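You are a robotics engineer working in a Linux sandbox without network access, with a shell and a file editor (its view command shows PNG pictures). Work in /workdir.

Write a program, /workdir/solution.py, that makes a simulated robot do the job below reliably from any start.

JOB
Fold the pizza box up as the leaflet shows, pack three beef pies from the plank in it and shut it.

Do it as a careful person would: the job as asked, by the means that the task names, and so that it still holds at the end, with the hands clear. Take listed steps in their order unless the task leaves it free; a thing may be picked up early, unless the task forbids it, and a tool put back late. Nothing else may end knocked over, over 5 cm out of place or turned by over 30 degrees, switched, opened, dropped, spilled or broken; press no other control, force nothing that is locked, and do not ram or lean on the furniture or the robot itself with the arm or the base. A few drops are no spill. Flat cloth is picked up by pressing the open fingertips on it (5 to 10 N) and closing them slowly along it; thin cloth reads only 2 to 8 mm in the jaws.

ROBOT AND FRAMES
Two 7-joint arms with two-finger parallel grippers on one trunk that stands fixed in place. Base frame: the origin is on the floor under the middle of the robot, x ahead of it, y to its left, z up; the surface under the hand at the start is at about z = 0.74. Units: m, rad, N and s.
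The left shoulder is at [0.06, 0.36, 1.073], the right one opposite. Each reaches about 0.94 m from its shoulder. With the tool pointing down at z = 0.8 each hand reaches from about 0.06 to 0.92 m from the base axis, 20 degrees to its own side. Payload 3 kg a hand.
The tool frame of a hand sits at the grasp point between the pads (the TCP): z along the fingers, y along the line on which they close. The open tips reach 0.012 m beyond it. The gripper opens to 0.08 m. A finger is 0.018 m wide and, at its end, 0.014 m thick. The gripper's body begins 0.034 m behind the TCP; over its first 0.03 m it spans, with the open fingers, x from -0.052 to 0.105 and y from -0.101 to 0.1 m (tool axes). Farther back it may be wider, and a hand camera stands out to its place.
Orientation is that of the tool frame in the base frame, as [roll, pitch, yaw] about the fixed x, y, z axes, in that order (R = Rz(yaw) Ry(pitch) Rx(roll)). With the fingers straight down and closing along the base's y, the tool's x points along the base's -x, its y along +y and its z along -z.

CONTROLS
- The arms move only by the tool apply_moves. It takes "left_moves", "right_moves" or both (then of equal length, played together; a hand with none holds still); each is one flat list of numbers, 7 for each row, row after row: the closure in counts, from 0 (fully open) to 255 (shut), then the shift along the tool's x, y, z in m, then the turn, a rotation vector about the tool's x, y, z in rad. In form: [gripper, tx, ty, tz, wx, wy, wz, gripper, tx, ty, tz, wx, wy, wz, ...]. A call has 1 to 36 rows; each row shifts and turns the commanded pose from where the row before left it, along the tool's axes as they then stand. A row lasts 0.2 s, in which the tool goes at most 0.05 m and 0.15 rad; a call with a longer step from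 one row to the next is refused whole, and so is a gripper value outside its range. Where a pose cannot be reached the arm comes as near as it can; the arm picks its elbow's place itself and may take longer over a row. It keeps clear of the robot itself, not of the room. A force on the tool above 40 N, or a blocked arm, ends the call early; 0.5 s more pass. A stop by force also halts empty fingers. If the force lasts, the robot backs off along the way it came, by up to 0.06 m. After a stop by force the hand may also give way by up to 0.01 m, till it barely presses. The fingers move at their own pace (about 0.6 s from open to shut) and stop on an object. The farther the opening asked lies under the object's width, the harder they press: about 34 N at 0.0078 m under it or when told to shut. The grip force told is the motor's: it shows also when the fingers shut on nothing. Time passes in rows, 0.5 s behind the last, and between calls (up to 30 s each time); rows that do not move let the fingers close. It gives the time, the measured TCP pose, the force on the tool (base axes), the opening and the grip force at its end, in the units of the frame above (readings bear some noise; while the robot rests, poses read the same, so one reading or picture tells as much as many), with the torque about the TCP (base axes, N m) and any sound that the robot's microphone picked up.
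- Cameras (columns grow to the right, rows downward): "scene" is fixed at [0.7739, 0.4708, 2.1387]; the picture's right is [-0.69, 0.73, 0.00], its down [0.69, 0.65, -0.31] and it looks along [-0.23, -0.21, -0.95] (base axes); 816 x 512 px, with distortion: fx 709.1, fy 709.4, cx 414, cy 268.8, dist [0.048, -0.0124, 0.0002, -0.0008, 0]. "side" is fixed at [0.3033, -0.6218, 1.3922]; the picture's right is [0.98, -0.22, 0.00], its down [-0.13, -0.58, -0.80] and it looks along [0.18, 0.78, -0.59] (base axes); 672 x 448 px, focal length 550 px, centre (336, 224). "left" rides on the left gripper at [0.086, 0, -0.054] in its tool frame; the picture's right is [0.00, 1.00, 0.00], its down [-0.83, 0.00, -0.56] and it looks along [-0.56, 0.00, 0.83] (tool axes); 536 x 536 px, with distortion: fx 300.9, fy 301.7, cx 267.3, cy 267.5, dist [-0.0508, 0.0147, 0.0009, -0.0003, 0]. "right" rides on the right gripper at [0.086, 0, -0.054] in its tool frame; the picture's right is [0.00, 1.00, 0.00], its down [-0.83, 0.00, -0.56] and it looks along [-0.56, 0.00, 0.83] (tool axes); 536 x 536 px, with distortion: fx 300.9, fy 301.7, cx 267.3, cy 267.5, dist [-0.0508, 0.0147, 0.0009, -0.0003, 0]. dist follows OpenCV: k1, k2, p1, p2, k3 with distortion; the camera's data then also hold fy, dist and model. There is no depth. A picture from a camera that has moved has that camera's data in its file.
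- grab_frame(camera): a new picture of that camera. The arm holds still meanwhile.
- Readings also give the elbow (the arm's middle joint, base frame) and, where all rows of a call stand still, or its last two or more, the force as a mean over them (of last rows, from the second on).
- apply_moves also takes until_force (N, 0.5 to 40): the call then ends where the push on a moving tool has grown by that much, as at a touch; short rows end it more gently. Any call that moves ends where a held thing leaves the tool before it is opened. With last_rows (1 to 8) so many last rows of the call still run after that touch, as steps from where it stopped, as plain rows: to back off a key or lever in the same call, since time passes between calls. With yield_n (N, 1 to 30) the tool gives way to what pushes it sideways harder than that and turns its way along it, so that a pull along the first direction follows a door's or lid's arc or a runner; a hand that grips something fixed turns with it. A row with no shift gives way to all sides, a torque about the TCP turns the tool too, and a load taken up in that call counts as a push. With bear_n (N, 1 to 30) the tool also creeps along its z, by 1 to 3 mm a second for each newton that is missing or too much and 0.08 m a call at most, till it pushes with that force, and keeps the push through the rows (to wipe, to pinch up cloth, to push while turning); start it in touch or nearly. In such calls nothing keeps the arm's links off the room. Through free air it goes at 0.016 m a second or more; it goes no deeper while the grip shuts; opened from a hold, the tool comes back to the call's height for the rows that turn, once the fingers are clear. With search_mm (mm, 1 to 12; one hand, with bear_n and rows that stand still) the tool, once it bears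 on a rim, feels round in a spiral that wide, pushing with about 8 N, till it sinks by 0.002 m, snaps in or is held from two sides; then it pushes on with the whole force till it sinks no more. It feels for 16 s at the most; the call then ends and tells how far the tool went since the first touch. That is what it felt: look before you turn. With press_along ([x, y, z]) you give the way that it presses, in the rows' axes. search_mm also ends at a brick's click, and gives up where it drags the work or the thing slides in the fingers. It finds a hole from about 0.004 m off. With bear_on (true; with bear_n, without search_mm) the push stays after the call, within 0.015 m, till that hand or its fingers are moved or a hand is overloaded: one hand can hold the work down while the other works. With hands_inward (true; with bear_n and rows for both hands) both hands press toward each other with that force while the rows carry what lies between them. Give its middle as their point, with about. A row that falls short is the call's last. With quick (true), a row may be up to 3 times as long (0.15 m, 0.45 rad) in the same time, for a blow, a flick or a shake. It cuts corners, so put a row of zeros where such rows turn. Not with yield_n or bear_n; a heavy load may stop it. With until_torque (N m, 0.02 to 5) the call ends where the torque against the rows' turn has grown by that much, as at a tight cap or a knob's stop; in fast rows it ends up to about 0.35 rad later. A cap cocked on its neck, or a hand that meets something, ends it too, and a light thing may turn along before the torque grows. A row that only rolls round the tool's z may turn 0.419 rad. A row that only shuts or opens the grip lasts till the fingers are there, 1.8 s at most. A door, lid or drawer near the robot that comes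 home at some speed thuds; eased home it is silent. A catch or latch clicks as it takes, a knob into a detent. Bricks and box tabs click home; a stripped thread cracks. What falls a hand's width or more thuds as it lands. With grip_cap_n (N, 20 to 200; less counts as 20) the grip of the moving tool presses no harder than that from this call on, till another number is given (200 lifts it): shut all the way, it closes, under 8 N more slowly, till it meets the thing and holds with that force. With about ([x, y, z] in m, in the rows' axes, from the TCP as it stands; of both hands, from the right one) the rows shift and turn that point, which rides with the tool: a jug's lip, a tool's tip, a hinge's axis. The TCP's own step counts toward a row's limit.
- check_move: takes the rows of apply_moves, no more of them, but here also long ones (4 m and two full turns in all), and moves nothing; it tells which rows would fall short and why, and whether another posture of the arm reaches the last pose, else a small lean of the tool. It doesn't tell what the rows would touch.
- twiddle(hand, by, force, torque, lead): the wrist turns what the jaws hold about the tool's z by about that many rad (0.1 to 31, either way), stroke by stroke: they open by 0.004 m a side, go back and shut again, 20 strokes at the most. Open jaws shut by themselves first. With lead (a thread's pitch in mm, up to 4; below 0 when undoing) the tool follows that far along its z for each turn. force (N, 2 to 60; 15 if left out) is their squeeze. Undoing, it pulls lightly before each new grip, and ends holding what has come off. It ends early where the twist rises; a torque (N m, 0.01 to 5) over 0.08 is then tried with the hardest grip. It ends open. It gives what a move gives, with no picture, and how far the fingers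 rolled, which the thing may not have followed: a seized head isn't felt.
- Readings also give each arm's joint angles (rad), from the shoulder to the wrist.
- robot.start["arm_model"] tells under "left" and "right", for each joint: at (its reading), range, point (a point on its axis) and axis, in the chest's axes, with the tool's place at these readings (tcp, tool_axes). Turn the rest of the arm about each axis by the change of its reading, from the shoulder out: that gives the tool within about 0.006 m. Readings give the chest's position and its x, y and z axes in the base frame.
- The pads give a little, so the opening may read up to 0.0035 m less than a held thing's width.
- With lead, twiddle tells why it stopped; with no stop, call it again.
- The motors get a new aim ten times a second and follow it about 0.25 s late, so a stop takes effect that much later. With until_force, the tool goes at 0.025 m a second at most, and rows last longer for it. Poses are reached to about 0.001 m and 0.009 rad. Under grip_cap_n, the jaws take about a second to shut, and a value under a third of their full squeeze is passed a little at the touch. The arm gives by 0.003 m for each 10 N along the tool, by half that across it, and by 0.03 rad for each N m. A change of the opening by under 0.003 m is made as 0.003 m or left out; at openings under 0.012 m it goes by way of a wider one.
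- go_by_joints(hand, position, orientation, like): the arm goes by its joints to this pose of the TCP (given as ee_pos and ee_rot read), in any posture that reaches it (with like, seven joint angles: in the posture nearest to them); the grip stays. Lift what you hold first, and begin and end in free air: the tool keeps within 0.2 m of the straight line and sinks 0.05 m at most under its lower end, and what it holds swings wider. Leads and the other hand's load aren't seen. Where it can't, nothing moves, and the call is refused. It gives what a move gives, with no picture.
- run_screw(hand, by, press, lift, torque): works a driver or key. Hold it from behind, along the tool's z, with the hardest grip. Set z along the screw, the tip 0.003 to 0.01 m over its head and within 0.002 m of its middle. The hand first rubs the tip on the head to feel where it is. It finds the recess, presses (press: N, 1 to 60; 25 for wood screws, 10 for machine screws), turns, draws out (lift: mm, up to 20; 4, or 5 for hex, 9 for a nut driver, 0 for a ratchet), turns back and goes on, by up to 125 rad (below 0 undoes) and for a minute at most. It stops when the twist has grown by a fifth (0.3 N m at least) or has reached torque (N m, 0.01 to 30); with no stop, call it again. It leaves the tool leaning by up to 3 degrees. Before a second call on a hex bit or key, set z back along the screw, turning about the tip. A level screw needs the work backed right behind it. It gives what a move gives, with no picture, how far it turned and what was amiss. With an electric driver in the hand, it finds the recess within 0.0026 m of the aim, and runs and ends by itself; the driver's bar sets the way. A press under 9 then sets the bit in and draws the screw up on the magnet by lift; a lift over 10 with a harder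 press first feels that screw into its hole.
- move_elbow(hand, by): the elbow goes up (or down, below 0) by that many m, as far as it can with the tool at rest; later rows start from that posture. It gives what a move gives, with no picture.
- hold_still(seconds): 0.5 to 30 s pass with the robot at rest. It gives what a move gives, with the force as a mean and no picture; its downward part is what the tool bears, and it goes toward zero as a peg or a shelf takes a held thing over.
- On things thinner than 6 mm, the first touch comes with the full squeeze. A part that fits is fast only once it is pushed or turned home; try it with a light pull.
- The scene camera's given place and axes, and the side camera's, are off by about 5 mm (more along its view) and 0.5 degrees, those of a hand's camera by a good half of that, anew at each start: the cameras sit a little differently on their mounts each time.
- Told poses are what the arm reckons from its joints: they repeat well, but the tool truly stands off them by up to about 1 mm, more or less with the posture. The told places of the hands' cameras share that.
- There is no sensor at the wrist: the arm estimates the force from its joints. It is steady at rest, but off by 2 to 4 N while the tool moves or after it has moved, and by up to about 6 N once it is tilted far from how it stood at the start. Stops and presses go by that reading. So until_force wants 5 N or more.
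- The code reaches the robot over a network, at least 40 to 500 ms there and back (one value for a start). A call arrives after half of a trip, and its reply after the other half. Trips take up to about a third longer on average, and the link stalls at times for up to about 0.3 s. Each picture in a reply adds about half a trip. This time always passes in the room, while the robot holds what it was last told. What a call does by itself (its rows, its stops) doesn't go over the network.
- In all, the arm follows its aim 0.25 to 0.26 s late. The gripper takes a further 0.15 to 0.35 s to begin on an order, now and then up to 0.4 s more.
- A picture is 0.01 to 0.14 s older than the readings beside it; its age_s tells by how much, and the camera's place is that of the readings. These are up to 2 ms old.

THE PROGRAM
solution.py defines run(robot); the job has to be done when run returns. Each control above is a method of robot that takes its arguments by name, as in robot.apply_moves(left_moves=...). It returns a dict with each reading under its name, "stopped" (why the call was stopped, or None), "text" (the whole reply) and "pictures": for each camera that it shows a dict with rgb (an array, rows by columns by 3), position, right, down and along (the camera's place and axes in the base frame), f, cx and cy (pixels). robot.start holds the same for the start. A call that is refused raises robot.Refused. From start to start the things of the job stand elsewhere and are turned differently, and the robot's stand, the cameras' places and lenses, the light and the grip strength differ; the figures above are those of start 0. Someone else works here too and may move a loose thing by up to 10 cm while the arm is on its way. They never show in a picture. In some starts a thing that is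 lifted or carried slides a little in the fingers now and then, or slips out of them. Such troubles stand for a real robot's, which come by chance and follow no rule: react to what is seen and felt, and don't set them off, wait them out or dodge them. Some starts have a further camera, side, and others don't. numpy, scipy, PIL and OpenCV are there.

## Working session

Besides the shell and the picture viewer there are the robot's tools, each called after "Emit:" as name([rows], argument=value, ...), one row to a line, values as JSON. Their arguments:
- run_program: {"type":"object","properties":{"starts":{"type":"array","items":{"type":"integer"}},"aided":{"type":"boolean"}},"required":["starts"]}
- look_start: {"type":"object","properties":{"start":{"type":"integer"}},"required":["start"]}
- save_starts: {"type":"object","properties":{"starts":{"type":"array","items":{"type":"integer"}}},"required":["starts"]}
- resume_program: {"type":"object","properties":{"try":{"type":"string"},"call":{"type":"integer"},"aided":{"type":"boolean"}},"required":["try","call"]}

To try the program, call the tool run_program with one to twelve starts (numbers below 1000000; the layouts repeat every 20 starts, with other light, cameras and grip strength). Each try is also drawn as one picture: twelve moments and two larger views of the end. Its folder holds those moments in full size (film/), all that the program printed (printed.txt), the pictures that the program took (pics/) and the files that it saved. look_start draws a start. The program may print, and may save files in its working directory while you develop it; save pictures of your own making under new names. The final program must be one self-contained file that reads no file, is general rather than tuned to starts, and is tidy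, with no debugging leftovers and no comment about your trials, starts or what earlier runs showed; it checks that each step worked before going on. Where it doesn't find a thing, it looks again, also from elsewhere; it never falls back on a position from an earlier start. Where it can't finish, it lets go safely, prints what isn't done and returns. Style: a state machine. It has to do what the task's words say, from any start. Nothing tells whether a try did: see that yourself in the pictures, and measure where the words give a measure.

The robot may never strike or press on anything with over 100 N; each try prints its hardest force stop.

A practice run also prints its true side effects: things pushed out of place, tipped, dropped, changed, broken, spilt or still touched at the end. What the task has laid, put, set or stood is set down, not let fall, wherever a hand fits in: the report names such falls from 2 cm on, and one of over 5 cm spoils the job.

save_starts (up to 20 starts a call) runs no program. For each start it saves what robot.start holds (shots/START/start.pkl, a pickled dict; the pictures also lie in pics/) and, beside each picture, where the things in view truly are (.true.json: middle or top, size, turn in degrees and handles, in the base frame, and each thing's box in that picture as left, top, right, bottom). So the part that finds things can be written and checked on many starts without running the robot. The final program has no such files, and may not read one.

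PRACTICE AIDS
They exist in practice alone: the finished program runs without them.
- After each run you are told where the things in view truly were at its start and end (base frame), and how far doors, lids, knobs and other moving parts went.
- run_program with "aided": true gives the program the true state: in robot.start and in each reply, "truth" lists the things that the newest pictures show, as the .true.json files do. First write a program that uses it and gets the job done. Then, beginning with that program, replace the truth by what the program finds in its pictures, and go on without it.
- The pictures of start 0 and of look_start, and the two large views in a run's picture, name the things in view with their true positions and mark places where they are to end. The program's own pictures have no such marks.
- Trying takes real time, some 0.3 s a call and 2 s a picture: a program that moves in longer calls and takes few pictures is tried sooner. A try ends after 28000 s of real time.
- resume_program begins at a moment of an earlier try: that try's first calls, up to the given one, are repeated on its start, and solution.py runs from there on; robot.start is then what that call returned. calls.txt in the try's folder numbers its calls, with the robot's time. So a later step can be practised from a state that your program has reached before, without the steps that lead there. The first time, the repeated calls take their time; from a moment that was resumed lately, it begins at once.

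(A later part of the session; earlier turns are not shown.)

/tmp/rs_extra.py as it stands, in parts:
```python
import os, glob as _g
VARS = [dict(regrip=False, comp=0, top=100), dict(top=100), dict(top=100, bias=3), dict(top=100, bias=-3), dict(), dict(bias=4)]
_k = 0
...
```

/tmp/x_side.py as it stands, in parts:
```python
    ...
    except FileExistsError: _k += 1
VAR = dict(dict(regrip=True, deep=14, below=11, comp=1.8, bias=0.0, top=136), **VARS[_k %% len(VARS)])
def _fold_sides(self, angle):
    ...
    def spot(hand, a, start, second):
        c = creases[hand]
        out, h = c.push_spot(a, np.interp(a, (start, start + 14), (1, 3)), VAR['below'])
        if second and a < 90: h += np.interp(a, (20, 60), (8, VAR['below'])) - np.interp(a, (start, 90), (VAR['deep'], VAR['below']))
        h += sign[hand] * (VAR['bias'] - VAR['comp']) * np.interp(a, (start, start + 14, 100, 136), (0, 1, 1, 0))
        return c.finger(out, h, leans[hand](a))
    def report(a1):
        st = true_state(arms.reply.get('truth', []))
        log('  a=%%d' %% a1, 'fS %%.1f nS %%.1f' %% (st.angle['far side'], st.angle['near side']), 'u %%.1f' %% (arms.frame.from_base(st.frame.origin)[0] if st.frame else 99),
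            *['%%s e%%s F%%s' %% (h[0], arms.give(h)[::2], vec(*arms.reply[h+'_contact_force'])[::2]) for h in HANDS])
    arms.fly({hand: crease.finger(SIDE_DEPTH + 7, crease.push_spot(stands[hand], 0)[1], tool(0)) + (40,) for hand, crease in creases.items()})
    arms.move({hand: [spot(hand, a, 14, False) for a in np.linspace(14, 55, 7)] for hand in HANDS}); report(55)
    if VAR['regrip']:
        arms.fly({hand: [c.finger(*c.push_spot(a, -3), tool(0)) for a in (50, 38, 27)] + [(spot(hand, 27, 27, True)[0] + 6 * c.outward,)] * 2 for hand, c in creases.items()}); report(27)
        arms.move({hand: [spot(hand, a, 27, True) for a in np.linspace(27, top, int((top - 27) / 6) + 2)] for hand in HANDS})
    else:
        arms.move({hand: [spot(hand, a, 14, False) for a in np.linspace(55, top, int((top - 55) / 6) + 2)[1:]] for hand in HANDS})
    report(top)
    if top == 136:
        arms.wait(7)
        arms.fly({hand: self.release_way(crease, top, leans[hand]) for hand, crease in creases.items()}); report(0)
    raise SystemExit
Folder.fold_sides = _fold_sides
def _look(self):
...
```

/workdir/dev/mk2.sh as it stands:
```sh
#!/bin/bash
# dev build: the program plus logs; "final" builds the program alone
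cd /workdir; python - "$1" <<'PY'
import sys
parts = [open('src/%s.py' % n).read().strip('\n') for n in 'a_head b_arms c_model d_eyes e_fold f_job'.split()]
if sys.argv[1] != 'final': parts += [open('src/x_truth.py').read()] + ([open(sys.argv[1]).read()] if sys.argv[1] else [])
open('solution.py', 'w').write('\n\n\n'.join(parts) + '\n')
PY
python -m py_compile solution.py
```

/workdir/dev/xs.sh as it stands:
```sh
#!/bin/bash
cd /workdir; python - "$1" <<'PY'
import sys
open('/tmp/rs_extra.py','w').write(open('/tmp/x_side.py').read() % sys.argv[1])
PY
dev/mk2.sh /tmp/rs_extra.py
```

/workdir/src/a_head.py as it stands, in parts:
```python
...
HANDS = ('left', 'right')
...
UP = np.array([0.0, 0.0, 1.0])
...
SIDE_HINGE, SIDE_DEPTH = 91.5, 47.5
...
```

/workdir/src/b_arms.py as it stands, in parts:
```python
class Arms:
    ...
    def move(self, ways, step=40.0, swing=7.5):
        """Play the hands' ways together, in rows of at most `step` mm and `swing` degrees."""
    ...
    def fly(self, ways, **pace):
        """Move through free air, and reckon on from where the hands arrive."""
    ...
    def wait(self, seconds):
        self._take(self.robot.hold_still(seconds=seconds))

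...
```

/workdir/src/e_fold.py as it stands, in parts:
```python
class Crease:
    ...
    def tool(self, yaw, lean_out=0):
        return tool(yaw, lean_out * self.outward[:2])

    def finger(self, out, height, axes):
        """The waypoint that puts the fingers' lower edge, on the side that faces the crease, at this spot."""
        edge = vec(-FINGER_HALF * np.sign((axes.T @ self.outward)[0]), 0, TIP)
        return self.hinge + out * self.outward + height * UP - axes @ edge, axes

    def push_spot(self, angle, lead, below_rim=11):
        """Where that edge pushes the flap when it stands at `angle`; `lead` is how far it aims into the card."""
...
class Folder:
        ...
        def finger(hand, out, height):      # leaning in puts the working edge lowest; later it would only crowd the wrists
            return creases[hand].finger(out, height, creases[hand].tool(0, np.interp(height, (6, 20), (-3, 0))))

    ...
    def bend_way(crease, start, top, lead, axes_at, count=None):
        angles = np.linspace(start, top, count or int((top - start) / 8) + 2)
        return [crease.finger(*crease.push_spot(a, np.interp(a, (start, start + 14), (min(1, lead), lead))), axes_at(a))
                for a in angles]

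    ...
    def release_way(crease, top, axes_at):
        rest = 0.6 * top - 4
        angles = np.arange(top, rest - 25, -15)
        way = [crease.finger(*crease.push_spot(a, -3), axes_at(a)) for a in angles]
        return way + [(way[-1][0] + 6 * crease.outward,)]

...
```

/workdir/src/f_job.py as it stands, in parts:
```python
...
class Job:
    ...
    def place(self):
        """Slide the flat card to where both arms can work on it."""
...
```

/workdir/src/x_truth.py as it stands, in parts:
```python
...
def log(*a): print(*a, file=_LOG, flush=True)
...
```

```bash
cd /workdir; for d in $(ls -d runs/* | tail -6); do echo $d; cat $d/log.txt $d/printed.txt| cut -c1-200; done
```

```text
runs/142_start113
[462.3 -12.4   3. ] {'regrip': True, 'deep': 14, 'below': 11, 'comp': 1.8, 'bias': -3, 'top': 100}
  a=55 fS 45.5 nS 58.4 u -2.8 l e[5.7 3.4] F[12.4  3.6] r e[-3.1  0.7] F[-8.9  3.1]
  a=27 fS 19.8 nS 26.4 u -0.8 l e[0. 0.] F[-0.9  1. ] r e[0. 0.] F[1.2 1.2]
  a=100 fS 19.6 nS 64.1 u -50.0 l e[ 0.4 -0.1] F[1.4 0.6] r e[ 0.7 -0.5] F[-2.   0.7]
runs/142_start13
[462.3 -12.4   3. ] {'regrip': True, 'deep': 14, 'below': 11, 'comp': 1.8, 'bias': 4, 'top': 136}
  a=55 fS 60.7 nS 45.1 u 5.8 l e[3.9 3.2] F[5.2 2.6] r e[-3.1 -0.5] F[-11.2   1.2]
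  a=27 fS 27.5 nS 19.3 u 2.6 l e[0. 0.] F[-2.3 -0.8] r e[0. 0.] F[0.1 2.3]
  a=136 fS 65.9 nS 18.7 u 58.0 l e[-0.4  0.1] F[-4.  0.] r e[0.3 0.5] F[-1.5  0.1]
  a=0 fS 65.9 nS 18.7 u 58.0 l e[0. 0.] F[-2.   0.4] r e[0. 0.] F[1.4 0.8]
runs/142_start33
[462.2 -12.4   2.9] {'regrip': True, 'deep': 14, 'below': 11, 'comp': 1.8, 'bias': 0.0, 'top': 136}
  a=55 fS 51.3 nS 53.1 u 0.5 l e[5.3 3.7] F[10.2  4.4] r e[-3.3  0.4] F[-10.    3.4]
  a=27 fS 22.5 nS 23.5 u 0.1 l e[0. 0.] F[-0.5  2.8] r e[0. 0.] F[-0.3 -1.2]
  a=136 fS 132.0 nS 138.1 u -3.4 l e[2.  2.4] F[5.5 6.1] r e[-1.9  3.7] F[-6.6  9.7]
  a=0 fS 77.9 nS 82.4 u -2.9 l e[0. 0.] F[-1.8  2. ] r e[0. 0.] F[-0.3 -0.3]
runs/142_start53
[462.2 -12.4   2.9] {'regrip': True, 'deep': 14, 'below': 11, 'comp': 1.8, 'bias': 0.0, 'top': 100}
  a=55 fS 50.2 nS 54.6 u -0.7 l e[5.  3.5] F[11.2  5. ] r e[-4.2  1.3] F[-7.8  4.1]
  a=27 fS 21.9 nS 24.2 u -0.3 l e[0. 0.] F[ 0.3 -1. ] r e[0. 0.] F[2.  0.9]
  a=100 fS 80.0 nS 119.6 u -10.9 l e[2.4 0.9] F[7.  1.2] r e[-2.  -0.1] F[-4.9  1.9]
runs/142_start73
[462.2 -12.4   2.9] {'regrip': True, 'deep': 14, 'below': 11, 'comp': 1.8, 'bias': 3, 'top': 100}
  a=55 fS 58.0 nS 48.4 u 3.7 l e[4.3 3.2] F[9.8 4.6] r e[-4.3 -0. ] F[-11.6   3.5]
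  a=27 fS 26.2 nS 21.1 u 1.5 l e[0. 0.] F[0.4 0.8] r e[0. 0.] F[3.  1.6]
  a=100 fS 136.0 nS 44.3 u 39.7 l e[1.6 2.2] F[4.7 2. ] r e[-0.9 -0.4] F[-5.2 -1.7]
runs/142_start93
[462.2 -12.4   2.9] {'regrip': False, 'deep': 14, 'below': 11, 'comp': 0, 'bias': 0.0, 'top': 100}
  a=55 fS 54.6 nS 50.1 u 1.5 l e[4.6 4.2] F[9.9 3.4] r e[-4.2  0.7] F[-12.6   4.4]
  a=100 fS 103.8 nS 98.8 u 2.1 l e[1.9 1.9] F[6.4 0.8] r e[-1.6  0. ] F[-5.9 -0.9]
```

```bash
cd /workdir; python - <<'EOF'
s=open('/tmp/x_side.py').read()
a=s.index("    if VAR['regrip']:"); b=s.index("    report(top)")
s=s[:a]+'''    tilt = (arms.place('left')[2] - arms.place('right')[2]) / 2; log('  tilt %%.1f' %% tilt)
    def later(hand, a):
        p, r = spot(hand, a, 14, False)
        return p + sign[hand] * (VAR['late'] - tilt) * np.interp(a, (100, 136), (1, 0)) * UP, r
    arms.move({hand: [later(hand, a) for a in np.linspace(55, top, int((top - 55) / VAR['pace']) + 2)] for hand in HANDS})
'''+s[b:]
s=s.replace("regrip=True, deep=14, below=11, comp=1.8, bias=0.0, top=136","deep=14, below=11, comp=1.5, bias=0.0, late=0.0, pace=6, top=100")
s=s.replace("    raise SystemExit\nFolder","    raise SystemExit\nFolder")
open('/tmp/x_side.py','w').write(s)
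EOF
rm -rf /tmp/var_*; dev/xs.sh "[dict(late=x) for x in (0, 0, 1.5, -1.5, 3, -3)]"
```

```text
(no output)
```

Emit:
run_program(starts=[13,33,53,73,93,113], aided=true)

```text
start 13: the program ran to its end; ended at 32 s after 15 calls; force stops 0; side effects: pz box right side is still touched; pz box left side is still touched; picture: runs/143_start13/film.png
truly, at the start (base frame, m): pizza box middle [0.462, -0.012, 0.741], turned -177.0 degrees; beef pie middle [0.536, 0.318, 0.766], turned -100.0 degrees; pizza box inside top [0.462, -0.014, 0.743], turned -177.0 degrees; beef pie middle [0.344, 0.354, 0.766], turned -20.0 degrees; beef pie middle [0.438, 0.324, 0.766], turned -60.0 degrees; plank middle [0.439, 0.33, 0.746], turned 80.0 degrees; pizza box right side middle [0.347, -0.018, 0.741], turned to 0.0 degrees (shut 90.0, open 0.0); pizza box back wall middle [0.468, -0.133, 0.741], turned to -0.0 degrees (shut 90.0, open 0.0); pizza box right back ear middle [0.353, -0.138, 0.741], turned to 0.0 degrees (shut 90.0, open 0.0); pizza box front wall middle [0.456, 0.108, 0.741], turned to -0.0 degrees (shut 90.0, open 0.0); pizza box right front ear middle [0.341, 0.104, 0.741], turned to -0.0 degrees (shut 90.0, open 0.0); pizza box left side middle [0.578, -0.007, 0.741], turned to 0.0 degrees (shut 90.0, open 0.0); pizza box wall top middle [0.455, 0.136, 0.741], turned to -0.0 degrees (shut 90.0, open 0.0); pizza box left back ear middle [0.584, -0.127, 0.741], turned to 0.0 degrees (shut 90.0, open 0.0); pizza box inner wall middle [0.453, 0.162, 0.741], turned to 0.0 degrees (shut 90.0, open 0.0); pizza box lid middle [0.474, -0.248, 0.741], turned to 0.0 degrees (shut 90.0, open 0.0)
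truly, at the end (base frame, m): pizza box middle [0.444, -0.018, 0.741], turned -180.0 degrees; beef pie middle [0.536, 0.318, 0.766], turned -100.0 degrees; pizza box inside top [0.444, -0.02, 0.743], turned -180.0 degrees; beef pie middle [0.344, 0.354, 0.766], turned -20.0 degrees; beef pie middle [0.438, 0.324, 0.766], turned -60.0 degrees; pizza box right side middle [0.351, -0.018, 0.766], turned to 86.6 degrees (shut 90.0, open 0.0); pizza box left side middle [0.527, -0.018, 0.764], turned to 111.7 degrees (shut 90.0, open 0.0); pizza box right back ear middle [0.352, -0.138, 0.765], turned to 0.0 degrees (shut 90.0, open 0.0); pizza box left back ear middle [0.527, -0.138, 0.764], turned to 0.0 degrees (shut 90.0, open 0.0); pizza box right front ear middle [0.351, 0.104, 0.765], turned to -0.0 degrees (shut 90.0, open 0.0); pizza box left front ear middle [0.526, 0.104, 0.764], turned to 0.6 degrees (shut 90.0, open 0.0); pizza box back wall middle [0.444, -0.139, 0.741], turned to -0.0 degrees (shut 90.0, open 0.0); pizza box front wall middle [0.444, 0.103, 0.742], turned to 0.1 degrees (shut 90.0, open 0.0); pizza box wall top middle [0.444, 0.13, 0.742], turned to -0.0 degrees (shut 90.0, open 0.0); pizza box inner wall middle [0.444, 0.157, 0.742], turned to -0.0 degrees (shut 90.0, open 0.0); box leaflet middle [0.769, -0.043, 0.873], turned -85.0 degrees
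truly, parts that move: pizza box right side turns from 90 (shut) to 0 (open) degrees: 0 at the start, 0 to 86.6 on the way, 86.6 at the end; pizza box back wall turns from 90 (shut) to 0 (open) degrees: -0 at the start, -0.6 to -0 on the way, -0 at the end; pizza box right back ear turns from 90 (shut) to 0 (open) degrees: 0 at the start, 0 to 0 on the way, 0 at the end; pizza box front wall turns from 90 (shut) to 0 (open) degrees: -0 at the start, -0 to 0.1 on the way, 0.1 at the end; pizza box right front ear turns from 90 (shut) to 0 (open) degrees: -0 at the start, -0 to -0 on the way, -0 at the end; pizza box left side turns from 90 (shut) to 0 (open) degrees: 0 at the start, 0 to 111.7 on the way, 111.7 at the end; pizza box wall top turns from 90 (shut) to 0 (open) degrees: -0 at the start, -0 to -0 on the way, -0 at the end; pizza box left back ear turns from 90 (shut) to 0 (open) degrees: 0 at the start, 0 to 0 on the way, 0 at the end

start 33: the program ran to its end; ended at 31 s after 15 calls; force stops 0; side effects: pz box right side is still touched; pz box left side is still touched; picture: runs/143_start33/film.png
truly, at the start (base frame, m): pizza box middle [0.462, -0.012, 0.741], turned -177.0 degrees; beef pie middle [0.536, 0.319, 0.766], turned -100.0 degrees; pizza box inside top [0.462, -0.014, 0.743], turned -177.0 degrees; beef pie middle [0.343, 0.354, 0.766], turned -20.0 degrees; beef pie middle [0.438, 0.325, 0.766], turned -60.0 degrees; plank middle [0.439, 0.33, 0.746], turned 80.0 degrees; pizza box left side middle [0.578, -0.006, 0.741], turned to 0.0 degrees (shut 90.0, open 0.0); pizza box left back ear middle [0.584, -0.126, 0.741], turned to 0.0 degrees (shut 90.0, open 0.0); box leaflet middle [0.769, -0.042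, 0.873], turned -85.0 degrees; pizza box back wall middle [0.468, -0.133, 0.741], turned to -0.0 degrees (shut 90.0, open 0.0); pizza box left front ear middle [0.571, 0.116, 0.741], turned to -0.0 degrees (shut 90.0, open 0.0); pizza box front wall middle [0.456, 0.108, 0.741], turned to -0.0 degrees (shut 90.0, open 0.0); pizza box wall top middle [0.455, 0.136, 0.741], turned to -0.0 degrees (shut 90.0, open 0.0); pizza box right side middle [0.347, -0.018, 0.741], turned to 0.0 degrees (shut 90.0, open 0.0); pizza box inner wall middle [0.453, 0.163, 0.741], turned to 0.0 degrees (shut 90.0, open 0.0); pizza box right back ear middle [0.353, -0.138, 0.741], turned to 0.0 degrees (shut 90.0, open 0.0)
truly, at the end (base frame, m): pizza box middle [0.434, -0.018, 0.741], turned -180.0 degrees; beef pie middle [0.536, 0.319, 0.766], turned -100.0 degrees; pizza box inside top [0.434, -0.02, 0.743], turned -180.0 degrees; beef pie middle [0.343, 0.354, 0.766], turned -20.0 degrees; beef pie middle [0.438, 0.325, 0.766], turned -60.0 degrees; pizza box left side middle [0.522, -0.018, 0.765], turned to 98.8 degrees (shut 90.0, open 0.0); pizza box right side middle [0.349, -0.019, 0.765], turned to 103.6 degrees (shut 90.0, open 0.0); pizza box right back ear middle [0.349, -0.139, 0.765], turned to 0.0 degrees (shut 90.0, open 0.0); pizza box left front ear middle [0.521, 0.105, 0.765], turned to 0.7 degrees (shut 90.0, open 0.0); pizza box left back ear middle [0.523, -0.138, 0.765], turned to -0.0 degrees (shut 90.0, open 0.0); pizza box right front ear middle [0.348, 0.104, 0.765], turned to -0.0 degrees (shut 90.0, open 0.0); pizza box front wall middle [0.434, 0.103, 0.742], turned to 0.1 degrees (shut 90.0, open 0.0); pizza box back wall middle [0.435, -0.139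, 0.741], turned to 0.0 degrees (shut 90.0, open 0.0); pizza box wall top middle [0.434, 0.13, 0.742], turned to -0.0 degrees (shut 90.0, open 0.0); pizza box inner wall middle [0.434, 0.157, 0.742], turned to -0.0 degrees (shut 90.0, open 0.0); box leaflet middle [0.769, -0.042, 0.873], turned -85.0 degrees
truly, parts that move: pizza box left side turns from 90 (shut) to 0 (open) degrees: 0 at the start, 0 to 98.8 on the way, 98.8 at the end; pizza box left back ear turns from 90 (shut) to 0 (open) degrees: 0 at the start, 0 to 0 on the way, -0 at the end; pizza box back wall turns from 90 (shut) to 0 (open) degrees: -0 at the start, -0.7 to -0 on the way, 0 at the end; pizza box left front ear turns from 90 (shut) to 0 (open) degrees: -0 at the start, -0 to 0.8 on the way, 0.7 at the end; pizza box front wall turns from 90 (shut) to 0 (open) degrees: -0 at the start, -0 to 0.1 on the way, 0.1 at the end; pizza box wall top turns from 90 (shut) to 0 (open) degrees: -0 at the start, -0 to -0 on the way, -0 at the end; pizza box right side turns from 90 (shut) to 0 (open) degrees: 0 at the start, 0 to 103.6 on the way, 103.6 at the end; pizza box inner wall turns from 90 (shut) to 0 (open) degrees: 0 at the start, 0 to 0 on the way, -0 at the end

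start 53: the program ran to its end; ended at 32 s after 15 calls; force stops 0; side effects: pz box right side is still touched; pz box left side is still touched; picture: runs/143_start53/film.png
truly, at the start (base frame, m): pizza box middle [0.462, -0.012, 0.741], turned -177.0 degrees; beef pie middle [0.536, 0.319, 0.766], turned -100.0 degrees; pizza box inside top [0.462, -0.014, 0.743], turned -177.0 degrees; beef pie middle [0.343, 0.354, 0.766], turned -20.0 degrees; beef pie middle [0.438, 0.325, 0.766], turned -60.0 degrees; pizza box back wall middle [0.468, -0.133, 0.741], turned to -0.0 degrees (shut 90.0, open 0.0); pizza box left back ear middle [0.584, -0.126, 0.741], turned to 0.0 degrees (shut 90.0, open 0.0); pizza box left side middle [0.578, -0.006, 0.741], turned to 0.0 degrees (shut 90.0, open 0.0); plank middle [0.439, 0.33, 0.746], turned 80.0 degrees; pizza box right back ear middle [0.353, -0.138, 0.741], turned to 0.0 degrees (shut 90.0, open 0.0); pizza box right side middle [0.347, -0.018, 0.741], turned to 0.0 degrees (shut 90.0, open 0.0); pizza box lid middle [0.474, -0.248, 0.741], turned to 0.0 degrees (shut 90.0, open 0.0); pizza box front wall middle [0.456, 0.108, 0.741], turned to -0.0 degrees (shut 90.0, open 0.0); pizza box left lid wing middle [0.58, -0.246, 0.741], turned to 0.0 degrees (shut 90.0, open 0.0); box leaflet middle [0.769, -0.042, 0.873], turned -85.0 degrees; pizza box left front ear middle [0.571, 0.116, 0.741], turned to -0.0 degrees (shut 90.0, open 0.0)
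truly, at the end (base frame, m): pizza box middle [0.435, -0.019, 0.741], turned 180.0 degrees; beef pie middle [0.536, 0.319, 0.766], turned -100.0 degrees; pizza box inside top [0.435, -0.021, 0.743], turned 180.0 degrees; beef pie middle [0.343, 0.354, 0.766], turned -20.0 degrees; beef pie middle [0.438, 0.325, 0.766], turned -60.0 degrees; pizza box left side middle [0.523, -0.019, 0.765], turned to 97.9 degrees (shut 90.0, open 0.0); pizza box right side middle [0.349, -0.019, 0.765], turned to 103.0 degrees (shut 90.0, open 0.0); pizza box right back ear middle [0.349, -0.139, 0.765], turned to -0.0 degrees (shut 90.0, open 0.0); pizza box left back ear middle [0.523, -0.139, 0.765], turned to 0.0 degrees (shut 90.0, open 0.0); pizza box left front ear middle [0.523, 0.103, 0.765], turned to 0.0 degrees (shut 90.0, open 0.0); pizza box right front ear middle [0.349, 0.103, 0.765], turned to 0.0 degrees (shut 90.0, open 0.0); pizza box back wall middle [0.435, -0.14, 0.741], turned to 0.0 degrees (shut 90.0, open 0.0); pizza box front wall middle [0.435, 0.102, 0.742], turned to 0.1 degrees (shut 90.0, open 0.0); pizza box wall top middle [0.435, 0.129, 0.742], turned to -0.0 degrees (shut 90.0, open 0.0); pizza box inner wall middle [0.435, 0.156, 0.742], turned to -0.0 degrees (shut 90.0, open 0.0); box leaflet middle [0.769, -0.042, 0.873], turned -85.0 degrees
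truly, parts that move: pizza box back wall turns from 90 (shut) to 0 (open) degrees: -0 at the start, -0.8 to -0 on the way, 0 at the end; pizza box left back ear turns from 90 (shut) to 0 (open) degrees: 0 at the start, 0 to 0 on the way, 0 at the end; pizza box left side turns from 90 (shut) to 0 (open) degrees: 0 at the start, 0 to 97.9 on the way, 97.9 at the end; pizza box right back ear turns from 90 (shut) to 0 (open) degrees: 0 at the start, 0 to 0 on the way, -0 at the end; pizza box right side turns from 90 (shut) to 0 (open) degrees: 0 at the start, 0 to 103 on the way, 103 at the end; pizza box lid turns from 90 (shut) to 0 (open) degrees: 0 at the start, 0 to 0.1 on the way, 0 at the end; pizza box front wall turns from 90 (shut) to 0 (open) degrees: -0 at the start, -0 to 0.1 on the way, 0.1 at the end; pizza box left lid wing turns from 90 (shut) to 0 (open) degrees: 0 at the start, 0 to 0 on the way, 0 at the end

start 73: the program ran to its end; ended at 31 s after 15 calls; force stops 0; side effects: none; picture: runs/143_start73/film.png
truly, at the start (base frame, m): pizza box middle [0.462, -0.012, 0.741], turned -177.0 degrees; beef pie middle [0.536, 0.318, 0.766], turned -100.0 degrees; pizza box inside top [0.462, -0.014, 0.743], turned -177.0 degrees; beef pie middle [0.344, 0.354, 0.766], turned -20.0 degrees; beef pie middle [0.438, 0.324, 0.766], turned -60.0 degrees; box leaflet middle [0.769, -0.043, 0.873], turned -85.0 degrees; pizza box left side middle [0.578, -0.007, 0.741], turned to 0.0 degrees (shut 90.0, open 0.0); pizza box left back ear middle [0.584, -0.127, 0.741], turned to 0.0 degrees (shut 90.0, open 0.0); pizza box left front ear middle [0.571, 0.116, 0.741], turned to -0.0 degrees (shut 90.0, open 0.0); pizza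 box back wall middle [0.468, -0.133, 0.741], turned to -0.0 degrees (shut 90.0, open 0.0); pizza box front wall middle [0.456, 0.108, 0.741], turned to -0.0 degrees (shut 90.0, open 0.0); pizza box left lid wing middle [0.58, -0.246, 0.741], turned to 0.0 degrees (shut 90.0, open 0.0); plank middle [0.439, 0.33, 0.746], turned 80.0 degrees; pizza box wall top middle [0.455, 0.136, 0.741], turned to -0.0 degrees (shut 90.0, open 0.0); pizza box inner wall middle [0.453, 0.162, 0.741], turned to 0.0 degrees (shut 90.0, open 0.0); pizza box lid middle [0.474, -0.248, 0.741], turned to 0.0 degrees (shut 90.0, open 0.0)
truly, at the end (base frame, m): pizza box middle [0.383, -0.021, 0.741], turned -179.0 degrees; beef pie middle [0.536, 0.318, 0.766], turned -100.0 degrees; pizza box inside top [0.383, -0.023, 0.743], turned -179.0 degrees; beef pie middle [0.438, 0.324, 0.766], turned -60.0 degrees; pizza box left side middle [0.496, -0.02, 0.752], turned to 25.9 degrees (shut 90.0, open 0.0); pizza box right side middle [0.28, -0.022, 0.763], turned to 62.7 degrees (shut 90.0, open 0.0); pizza box left back ear middle [0.497, -0.14, 0.752], turned to -0.0 degrees (shut 90.0, open 0.0); pizza box left front ear middle [0.494, 0.103, 0.752], turned to 0.1 degrees (shut 90.0, open 0.0); pizza box front wall middle [0.381, 0.1, 0.742], turned to 0.1 degrees (shut 90.0, open 0.0); pizza box back wall middle [0.384, -0.142, 0.742], turned to 0.0 degrees (shut 90.0, open 0.0); pizza box right front ear middle [0.279, 0.1, 0.763], turned to -0.0 degrees (shut 90.0, open 0.0); pizza box right back ear middle [0.282, -0.142, 0.763], turned to 0.0 degrees (shut 90.0, open 0.0); pizza box wall top middle [0.381, 0.127, 0.742], turned to -0.0 degrees (shut 90.0, open 0.0); pizza box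 inner wall middle [0.381, 0.154, 0.742], turned to 0.0 degrees (shut 90.0, open 0.0); box leaflet middle [0.769, -0.043, 0.873], turned -85.0 degrees; pizza box left lid wing middle [0.491, -0.259, 0.742], turned to 0.0 degrees (shut 90.0, open 0.0)
truly, parts that move: pizza box left side turns from 90 (shut) to 0 (open) degrees: 0 at the start, 0 to 53.1 on the way, 25.9 at the end; pizza box left back ear turns from 90 (shut) to 0 (open) degrees: 0 at the start, 0 to 0 on the way, -0 at the end; pizza box left front ear turns from 90 (shut) to 0 (open) degrees: -0 at the start, -0 to 0.1 on the way, 0.1 at the end; pizza box back wall turns from 90 (shut) to 0 (open) degrees: -0 at the start, -0.7 to -0 on the way, 0 at the end; pizza box front wall turns from 90 (shut) to 0 (open) degrees: -0 at the start, -0 to 0.1 on the way, 0.1 at the end; pizza box left lid wing turns from 90 (shut) to 0 (open) degrees: 0 at the start, 0 to 0 on the way, 0 at the end; pizza box wall top turns from 90 (shut) to 0 (open) degrees: -0 at the start, -0 to -0 on the way, -0 at the end; pizza box inner wall turns from 90 (shut) to 0 (open) degrees: 0 at the start, 0 to 0 on the way, 0 at the end

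start 93: the program ran to its end; ended at 33 s after 15 calls; force stops 0; side effects: pz box right side is still touched; pz box left side is still touched; picture: runs/143_start93/film.png
truly, at the start (base frame, m): pizza box middle [0.462, -0.012, 0.741], turned -177.0 degrees; beef pie middle [0.536, 0.319, 0.766], turned -100.0 degrees; pizza box inside top [0.462, -0.014, 0.743], turned -177.0 degrees; beef pie middle [0.343, 0.354, 0.766], turned -20.0 degrees; beef pie middle [0.438, 0.325, 0.766], turned -60.0 degrees; pizza box left side middle [0.578, -0.006, 0.741], turned to 0.0 degrees (shut 90.0, open 0.0); pizza box front wall middle [0.456, 0.108, 0.741], turned to -0.0 degrees (shut 90.0, open 0.0); plank middle [0.439, 0.33, 0.746], turned 80.0 degrees; pizza box wall top middle [0.455, 0.136, 0.741], turned to -0.0 degrees (shut 90.0, open 0.0); pizza box left front ear middle [0.571, 0.116, 0.741], turned to -0.0 degrees (shut 90.0, open 0.0); pizza box right side middle [0.347, -0.018, 0.741], turned to 0.0 degrees (shut 90.0, open 0.0); pizza box back wall middle [0.468, -0.133, 0.741], turned to -0.0 degrees (shut 90.0, open 0.0); pizza box inner wall middle [0.453, 0.163, 0.741], turned to 0.0 degrees (shut 90.0, open 0.0); pizza box right front ear middle [0.341, 0.104, 0.741], turned to -0.0 degrees (shut 90.0, open 0.0); pizza box left back ear middle [0.584, -0.126, 0.741], turned to 0.0 degrees (shut 90.0, open 0.0); box leaflet middle [0.769, -0.042, 0.873], turned -85.0 degrees
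truly, at the end (base frame, m): pizza box middle [0.437, -0.019, 0.741], turned 180.0 degrees; beef pie middle [0.536, 0.319, 0.766], turned -100.0 degrees; pizza box inside top [0.437, -0.02, 0.743], turned 180.0 degrees; beef pie middle [0.343, 0.354, 0.766], turned -20.0 degrees; beef pie middle [0.438, 0.325, 0.766], turned -60.0 degrees; pizza box right side middle [0.349, -0.018, 0.765], turned to 100.2 degrees (shut 90.0, open 0.0); pizza box left side middle [0.523, -0.019, 0.765], turned to 102.5 degrees (shut 90.0, open 0.0); pizza box left back ear middle [0.523, -0.139, 0.765], turned to -0.0 degrees (shut 90.0, open 0.0); pizza box right back ear middle [0.349, -0.139, 0.765], turned to -0.0 degrees (shut 90.0, open 0.0); pizza box right front ear middle [0.35, 0.104, 0.765], turned to -0.0 degrees (shut 90.0, open 0.0); pizza box left front ear middle [0.523, 0.104, 0.765], turned to 0.0 degrees (shut 90.0, open 0.0); pizza box back wall middle [0.436, -0.139, 0.741], turned to 0.0 degrees (shut 90.0, open 0.0); pizza box front wall middle [0.437, 0.102, 0.742], turned to 0.1 degrees (shut 90.0, open 0.0); pizza box wall top middle [0.437, 0.13, 0.742], turned to -0.0 degrees (shut 90.0, open 0.0); pizza box inner wall middle [0.437, 0.156, 0.742], turned to -0.0 degrees (shut 90.0, open 0.0); box leaflet middle [0.769, -0.042, 0.873], turned -85.0 degrees
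truly, parts that move: pizza box left side turns from 90 (shut) to 0 (open) degrees: 0 at the start, 0 to 102.5 on the way, 102.5 at the end; pizza box front wall turns from 90 (shut) to 0 (open) degrees: -0 at the start, -0 to 0.1 on the way, 0.1 at the end; pizza box wall top turns from 90 (shut) to 0 (open) degrees: -0 at the start, -0 to -0 on the way, -0 at the end; pizza box left front ear turns from 90 (shut) to 0 (open) degrees: -0 at the start, -0 to 0.2 on the way, 0 at the end; pizza box right side turns from 90 (shut) to 0 (open) degrees: 0 at the start, 0 to 100.2 on the way, 100.2 at the end; pizza box back wall turns from 90 (shut) to 0 (open) degrees: -0 at the start, -0.7 to -0 on the way, 0 at the end; pizza box inner wall turns from 90 (shut) to 0 (open) degrees: 0 at the start, 0 to 0 on the way, -0 at the end; pizza box right front ear turns from 90 (shut) to 0 (open) degrees: -0 at the start, -0 to -0 on the way, -0 at the end

start 113: the program ran to its end; ended at 34 s after 15 calls; force stops 0; side effects: pz box right side is still touched; pz box left side is still touched; picture: runs/143_start113/film.png
truly, at the start (base frame, m): pizza box middle [0.462, -0.012, 0.741], turned -177.0 degrees; beef pie middle [0.536, 0.318, 0.766], turned -100.0 degrees; pizza box inside top [0.462, -0.014, 0.743], turned -177.0 degrees; beef pie middle [0.344, 0.354, 0.766], turned -20.0 degrees; beef pie middle [0.438, 0.324, 0.766], turned -60.0 degrees; plank middle [0.439, 0.33, 0.746], turned 80.0 degrees; pizza box right side middle [0.347, -0.018, 0.741], turned to 0.0 degrees (shut 90.0, open 0.0); pizza box back wall middle [0.468, -0.133, 0.741], turned to -0.0 degrees (shut 90.0, open 0.0); pizza box right back ear middle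 [0.353, -0.138, 0.741], turned to 0.0 degrees (shut 90.0, open 0.0); pizza box inner wall middle [0.453, 0.162, 0.741], turned to 0.0 degrees (shut 90.0, open 0.0); pizza box front wall middle [0.456, 0.108, 0.741], turned to -0.0 degrees (shut 90.0, open 0.0); pizza box right front ear middle [0.341, 0.104, 0.741], turned to -0.0 degrees (shut 90.0, open 0.0); pizza box wall top middle [0.455, 0.136, 0.741], turned to -0.0 degrees (shut 90.0, open 0.0); pizza box left side middle [0.578, -0.007, 0.741], turned to 0.0 degrees (shut 90.0, open 0.0); pizza box left back ear middle [0.584, -0.127, 0.741], turned to 0.0 degrees (shut 90.0, open 0.0); pizza box lid middle [0.474, -0.248, 0.741], turned to 0.0 degrees (shut 90.0, open 0.0)
truly, at the end (base frame, m): pizza box middle [0.428, -0.019, 0.741], turned -180.0 degrees; beef pie middle [0.536, 0.318, 0.766], turned -100.0 degrees; pizza box inside top [0.428, -0.021, 0.743], turned -180.0 degrees; beef pie middle [0.344, 0.354, 0.766], turned -20.0 degrees; beef pie middle [0.438, 0.324, 0.766], turned -60.0 degrees; pizza box left side middle [0.521, -0.019, 0.766], turned to 88.3 degrees (shut 90.0, open 0.0); pizza box right side middle [0.346, -0.019, 0.764], turned to 111.3 degrees (shut 90.0, open 0.0); pizza box left back ear middle [0.521, -0.139, 0.765], turned to 0.0 degrees (shut 90.0, open 0.0); pizza box right back ear middle [0.346, -0.14, 0.764], turned to 0.0 degrees (shut 90.0, open 0.0); pizza box left front ear middle [0.52, 0.104, 0.766], turned to 0.0 degrees (shut 90.0, open 0.0); pizza box right front ear middle [0.345, 0.103, 0.764], turned to 0.0 degrees (shut 90.0, open 0.0); pizza box front wall middle [0.428, 0.102, 0.742], turned to 0.1 degrees (shut 90.0, open 0.0); pizza box back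 wall middle [0.429, -0.14, 0.741], turned to 0.0 degrees (shut 90.0, open 0.0); pizza box wall top middle [0.428, 0.129, 0.742], turned to -0.0 degrees (shut 90.0, open 0.0); pizza box inner wall middle [0.428, 0.156, 0.742], turned to 0.0 degrees (shut 90.0, open 0.0); box leaflet middle [0.769, -0.043, 0.873], turned -85.0 degrees
truly, parts that move: pizza box right side turns from 90 (shut) to 0 (open) degrees: 0 at the start, 0 to 111.3 on the way, 111.3 at the end; pizza box back wall turns from 90 (shut) to 0 (open) degrees: -0 at the start, -0.8 to -0 on the way, 0 at the end; pizza box right back ear turns from 90 (shut) to 0 (open) degrees: 0 at the start, 0 to 0 on the way, 0 at the end; pizza box inner wall turns from 90 (shut) to 0 (open) degrees: 0 at the start, 0 to 0 on the way, 0 at the end; pizza box front wall turns from 90 (shut) to 0 (open) degrees: -0 at the start, -0 to 0.1 on the way, 0.1 at the end; pizza box right front ear turns from 90 (shut) to 0 (open) degrees: -0 at the start, -0 to -0 on the way, 0 at the end; pizza box wall top turns from 90 (shut) to 0 (open) degrees: -0 at the start, -0 to -0 on the way, -0 at the end; pizza box left side turns from 90 (shut) to 0 (open) degrees: 0 at the start, 0 to 88.3 on the way, 88.3 at the end
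```

```bash
cd /workdir; for d in $(ls -d runs/* | tail -6); do echo $d; cat $d/log.txt $d/printed.txt| cut -c1-200; done
```

```text
runs/143_start113
[462.3 -12.4   3. ] {'deep': 14, 'below': 11, 'comp': 1.5, 'bias': 0.0, 'late': -1.5, 'pace': 6, 'top': 100}
  a=55 fS 52.8 nS 52.5 u 0.7 l e[4.8 3.8] F[10.4  3.5] r e[-3.6  1.3] F[-11.2   2.9]
  tilt -0.2
  a=100 fS 88.3 nS 111.3 u -7.5 l e[2.5 1.1] F[6.3 1. ] r e[-1.9  0.6] F[-5.7  0.8]
runs/143_start13
[462.3 -12.4   3. ] {'deep': 14, 'below': 11, 'comp': 1.5, 'bias': 0.0, 'late': 3, 'pace': 6, 'top': 100}
  a=55 fS 52.0 nS 52.9 u 0.5 l e[4.3 3.4] F[8.1 4.1] r e[-3.9  0.6] F[-11.    4.5]
  tilt -0.1
  a=100 fS 111.6 nS 86.6 u 8.5 l e[2.1 0.6] F[ 2.8 -0.2] r e[-2.3 -0.7] F[-5.9 -0.6]
runs/143_start33
[462.2 -12.4   2.9] {'deep': 14, 'below': 11, 'comp': 1.5, 'bias': 0.0, 'late': 0, 'pace': 6, 'top': 100}
  a=55 fS 52.6 nS 52.8 u 0.7 l e[5. 3.] F[10.7  3.7] r e[-3.4  0.8] F[-11.3   4.3]
  tilt -0.4
  a=100 fS 98.8 nS 103.5 u -0.7 l e[2.4 1.2] F[5.5 5.5] r e[-1.1  0.2] F[-5.6  0.6]
runs/143_start53
[462.2 -12.4   2.9] {'deep': 14, 'below': 11, 'comp': 1.5, 'bias': 0.0, 'late': 0, 'pace': 6, 'top': 100}
  a=55 fS 53.0 nS 53.2 u 1.1 l e[5.2 3.1] F[9.5 4.1] r e[-2.8  0.9] F[-9.2  7.1]
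  tilt -0.4
  a=100 fS 97.9 nS 103.0 u -0.5 l e[3.8 1.2] F[5.6 1.2] r e[-1.6 -0.2] F[-5.9  2.5]
runs/143_start73
[462.2 -12.4   2.9] {'deep': 14, 'below': 11, 'comp': 1.5, 'bias': 0.0, 'late': -3, 'pace': 6, 'top': 100}
  a=55 fS 53.1 nS 53.8 u 0.5 l e[4.8 4.1] F[10.5  2.9] r e[-3.7  0.6] F[-10.2   4.5]
  tilt 0.2
  a=100 fS 25.9 nS 63.1 u -52.3 l e[-0.5 -0.1] F[0.  0.2] r e[ 0.5 -0.6] F[-1.8  1.1]
runs/143_start93
[462.2 -12.4   2.9] {'deep': 14, 'below': 11, 'comp': 1.5, 'bias': 0.0, 'late': 1.5, 'pace': 6, 'top': 100}
  a=55 fS 51.9 nS 53.4 u 0.3 l e[4.8 4.3] F[10.7  5.1] r e[-3.7  0.9] F[-11.3   4.5]
  tilt 0.2
  a=100 fS 102.5 nS 100.2 u 1.1 l e[1.5 2.1] F[5.7 1.1] r e[-1.5 -0.2] F[-4.9  2.1]
```

```bash
cd /workdir; python - <<'EOF'
s=open('/tmp/x_side.py').read()
a=s.index("    tilt = ("); b=s.index("Folder.fold_sides = _fold_sides")
s=s[:a]+'''    first = VAR['first']; side = sign[first]; other = HANDS[side > 0]
    def later(hand, a):
        p, r = spot(hand, a, 14, False)
        return p + VAR['late'] * np.interp(a, (100, 136), (1, 0)) * UP, r
    arms.move({first: [later(first, a) for a in np.linspace(55, top, int((top - 55) / 6) + 2)]})
    report(top); arms.wait(7)
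    way = self.release_way(creases[first], top, leans[first])
    arms.fly({first: way, other: [creases[other].finger(*creases[other].push_spot(a, -3), tool(0)) for a in np.linspace(55, 14, len(way))]}); report(0)
    hand, backer, crease, oc, start = other, first, creases[other], creases[first], 22
    def foot(out): return oc.finger(out, 9, oc.tool(0, 12)) + (40,)
    arms.fly({hand: crease.finger(SIDE_DEPTH + 10, crease.push_spot(start, 0)[1], tool(0)), backer: foot(30)})
    arms.move({backer: foot(-1)}, step=8); report(1)
    arms.move({hand: self.bend_way(crease, start, 70, VAR['lead'], leans[hand])}, step=6); report(70)
    arms.move({hand: [crease.finger(*crease.push_spot(a, np.interp(a, (70, 130), (VAR['lead'], 3))), leans[hand](a)) for a in np.linspace(76, top, 10)]}, step=6); report(top)
    arms.wait(7)
    arms.fly({hand: self.release_way(crease, top, leans[hand]), backer: [foot(-1), foot(3), foot(8), foot(30)]}); report(0)
    raise SystemExit
'''+s[b:]
s=s.replace("top=100)","top=136, first='left', lead=6)")
open('/tmp/x_side.py','w').write(s)
EOF
rm -rf /tmp/var_*; dev/xs.sh "[dict(), dict(first='right'), dict(late=3), dict(late=-3, lead=3)]"
```

```text
(no output)
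```

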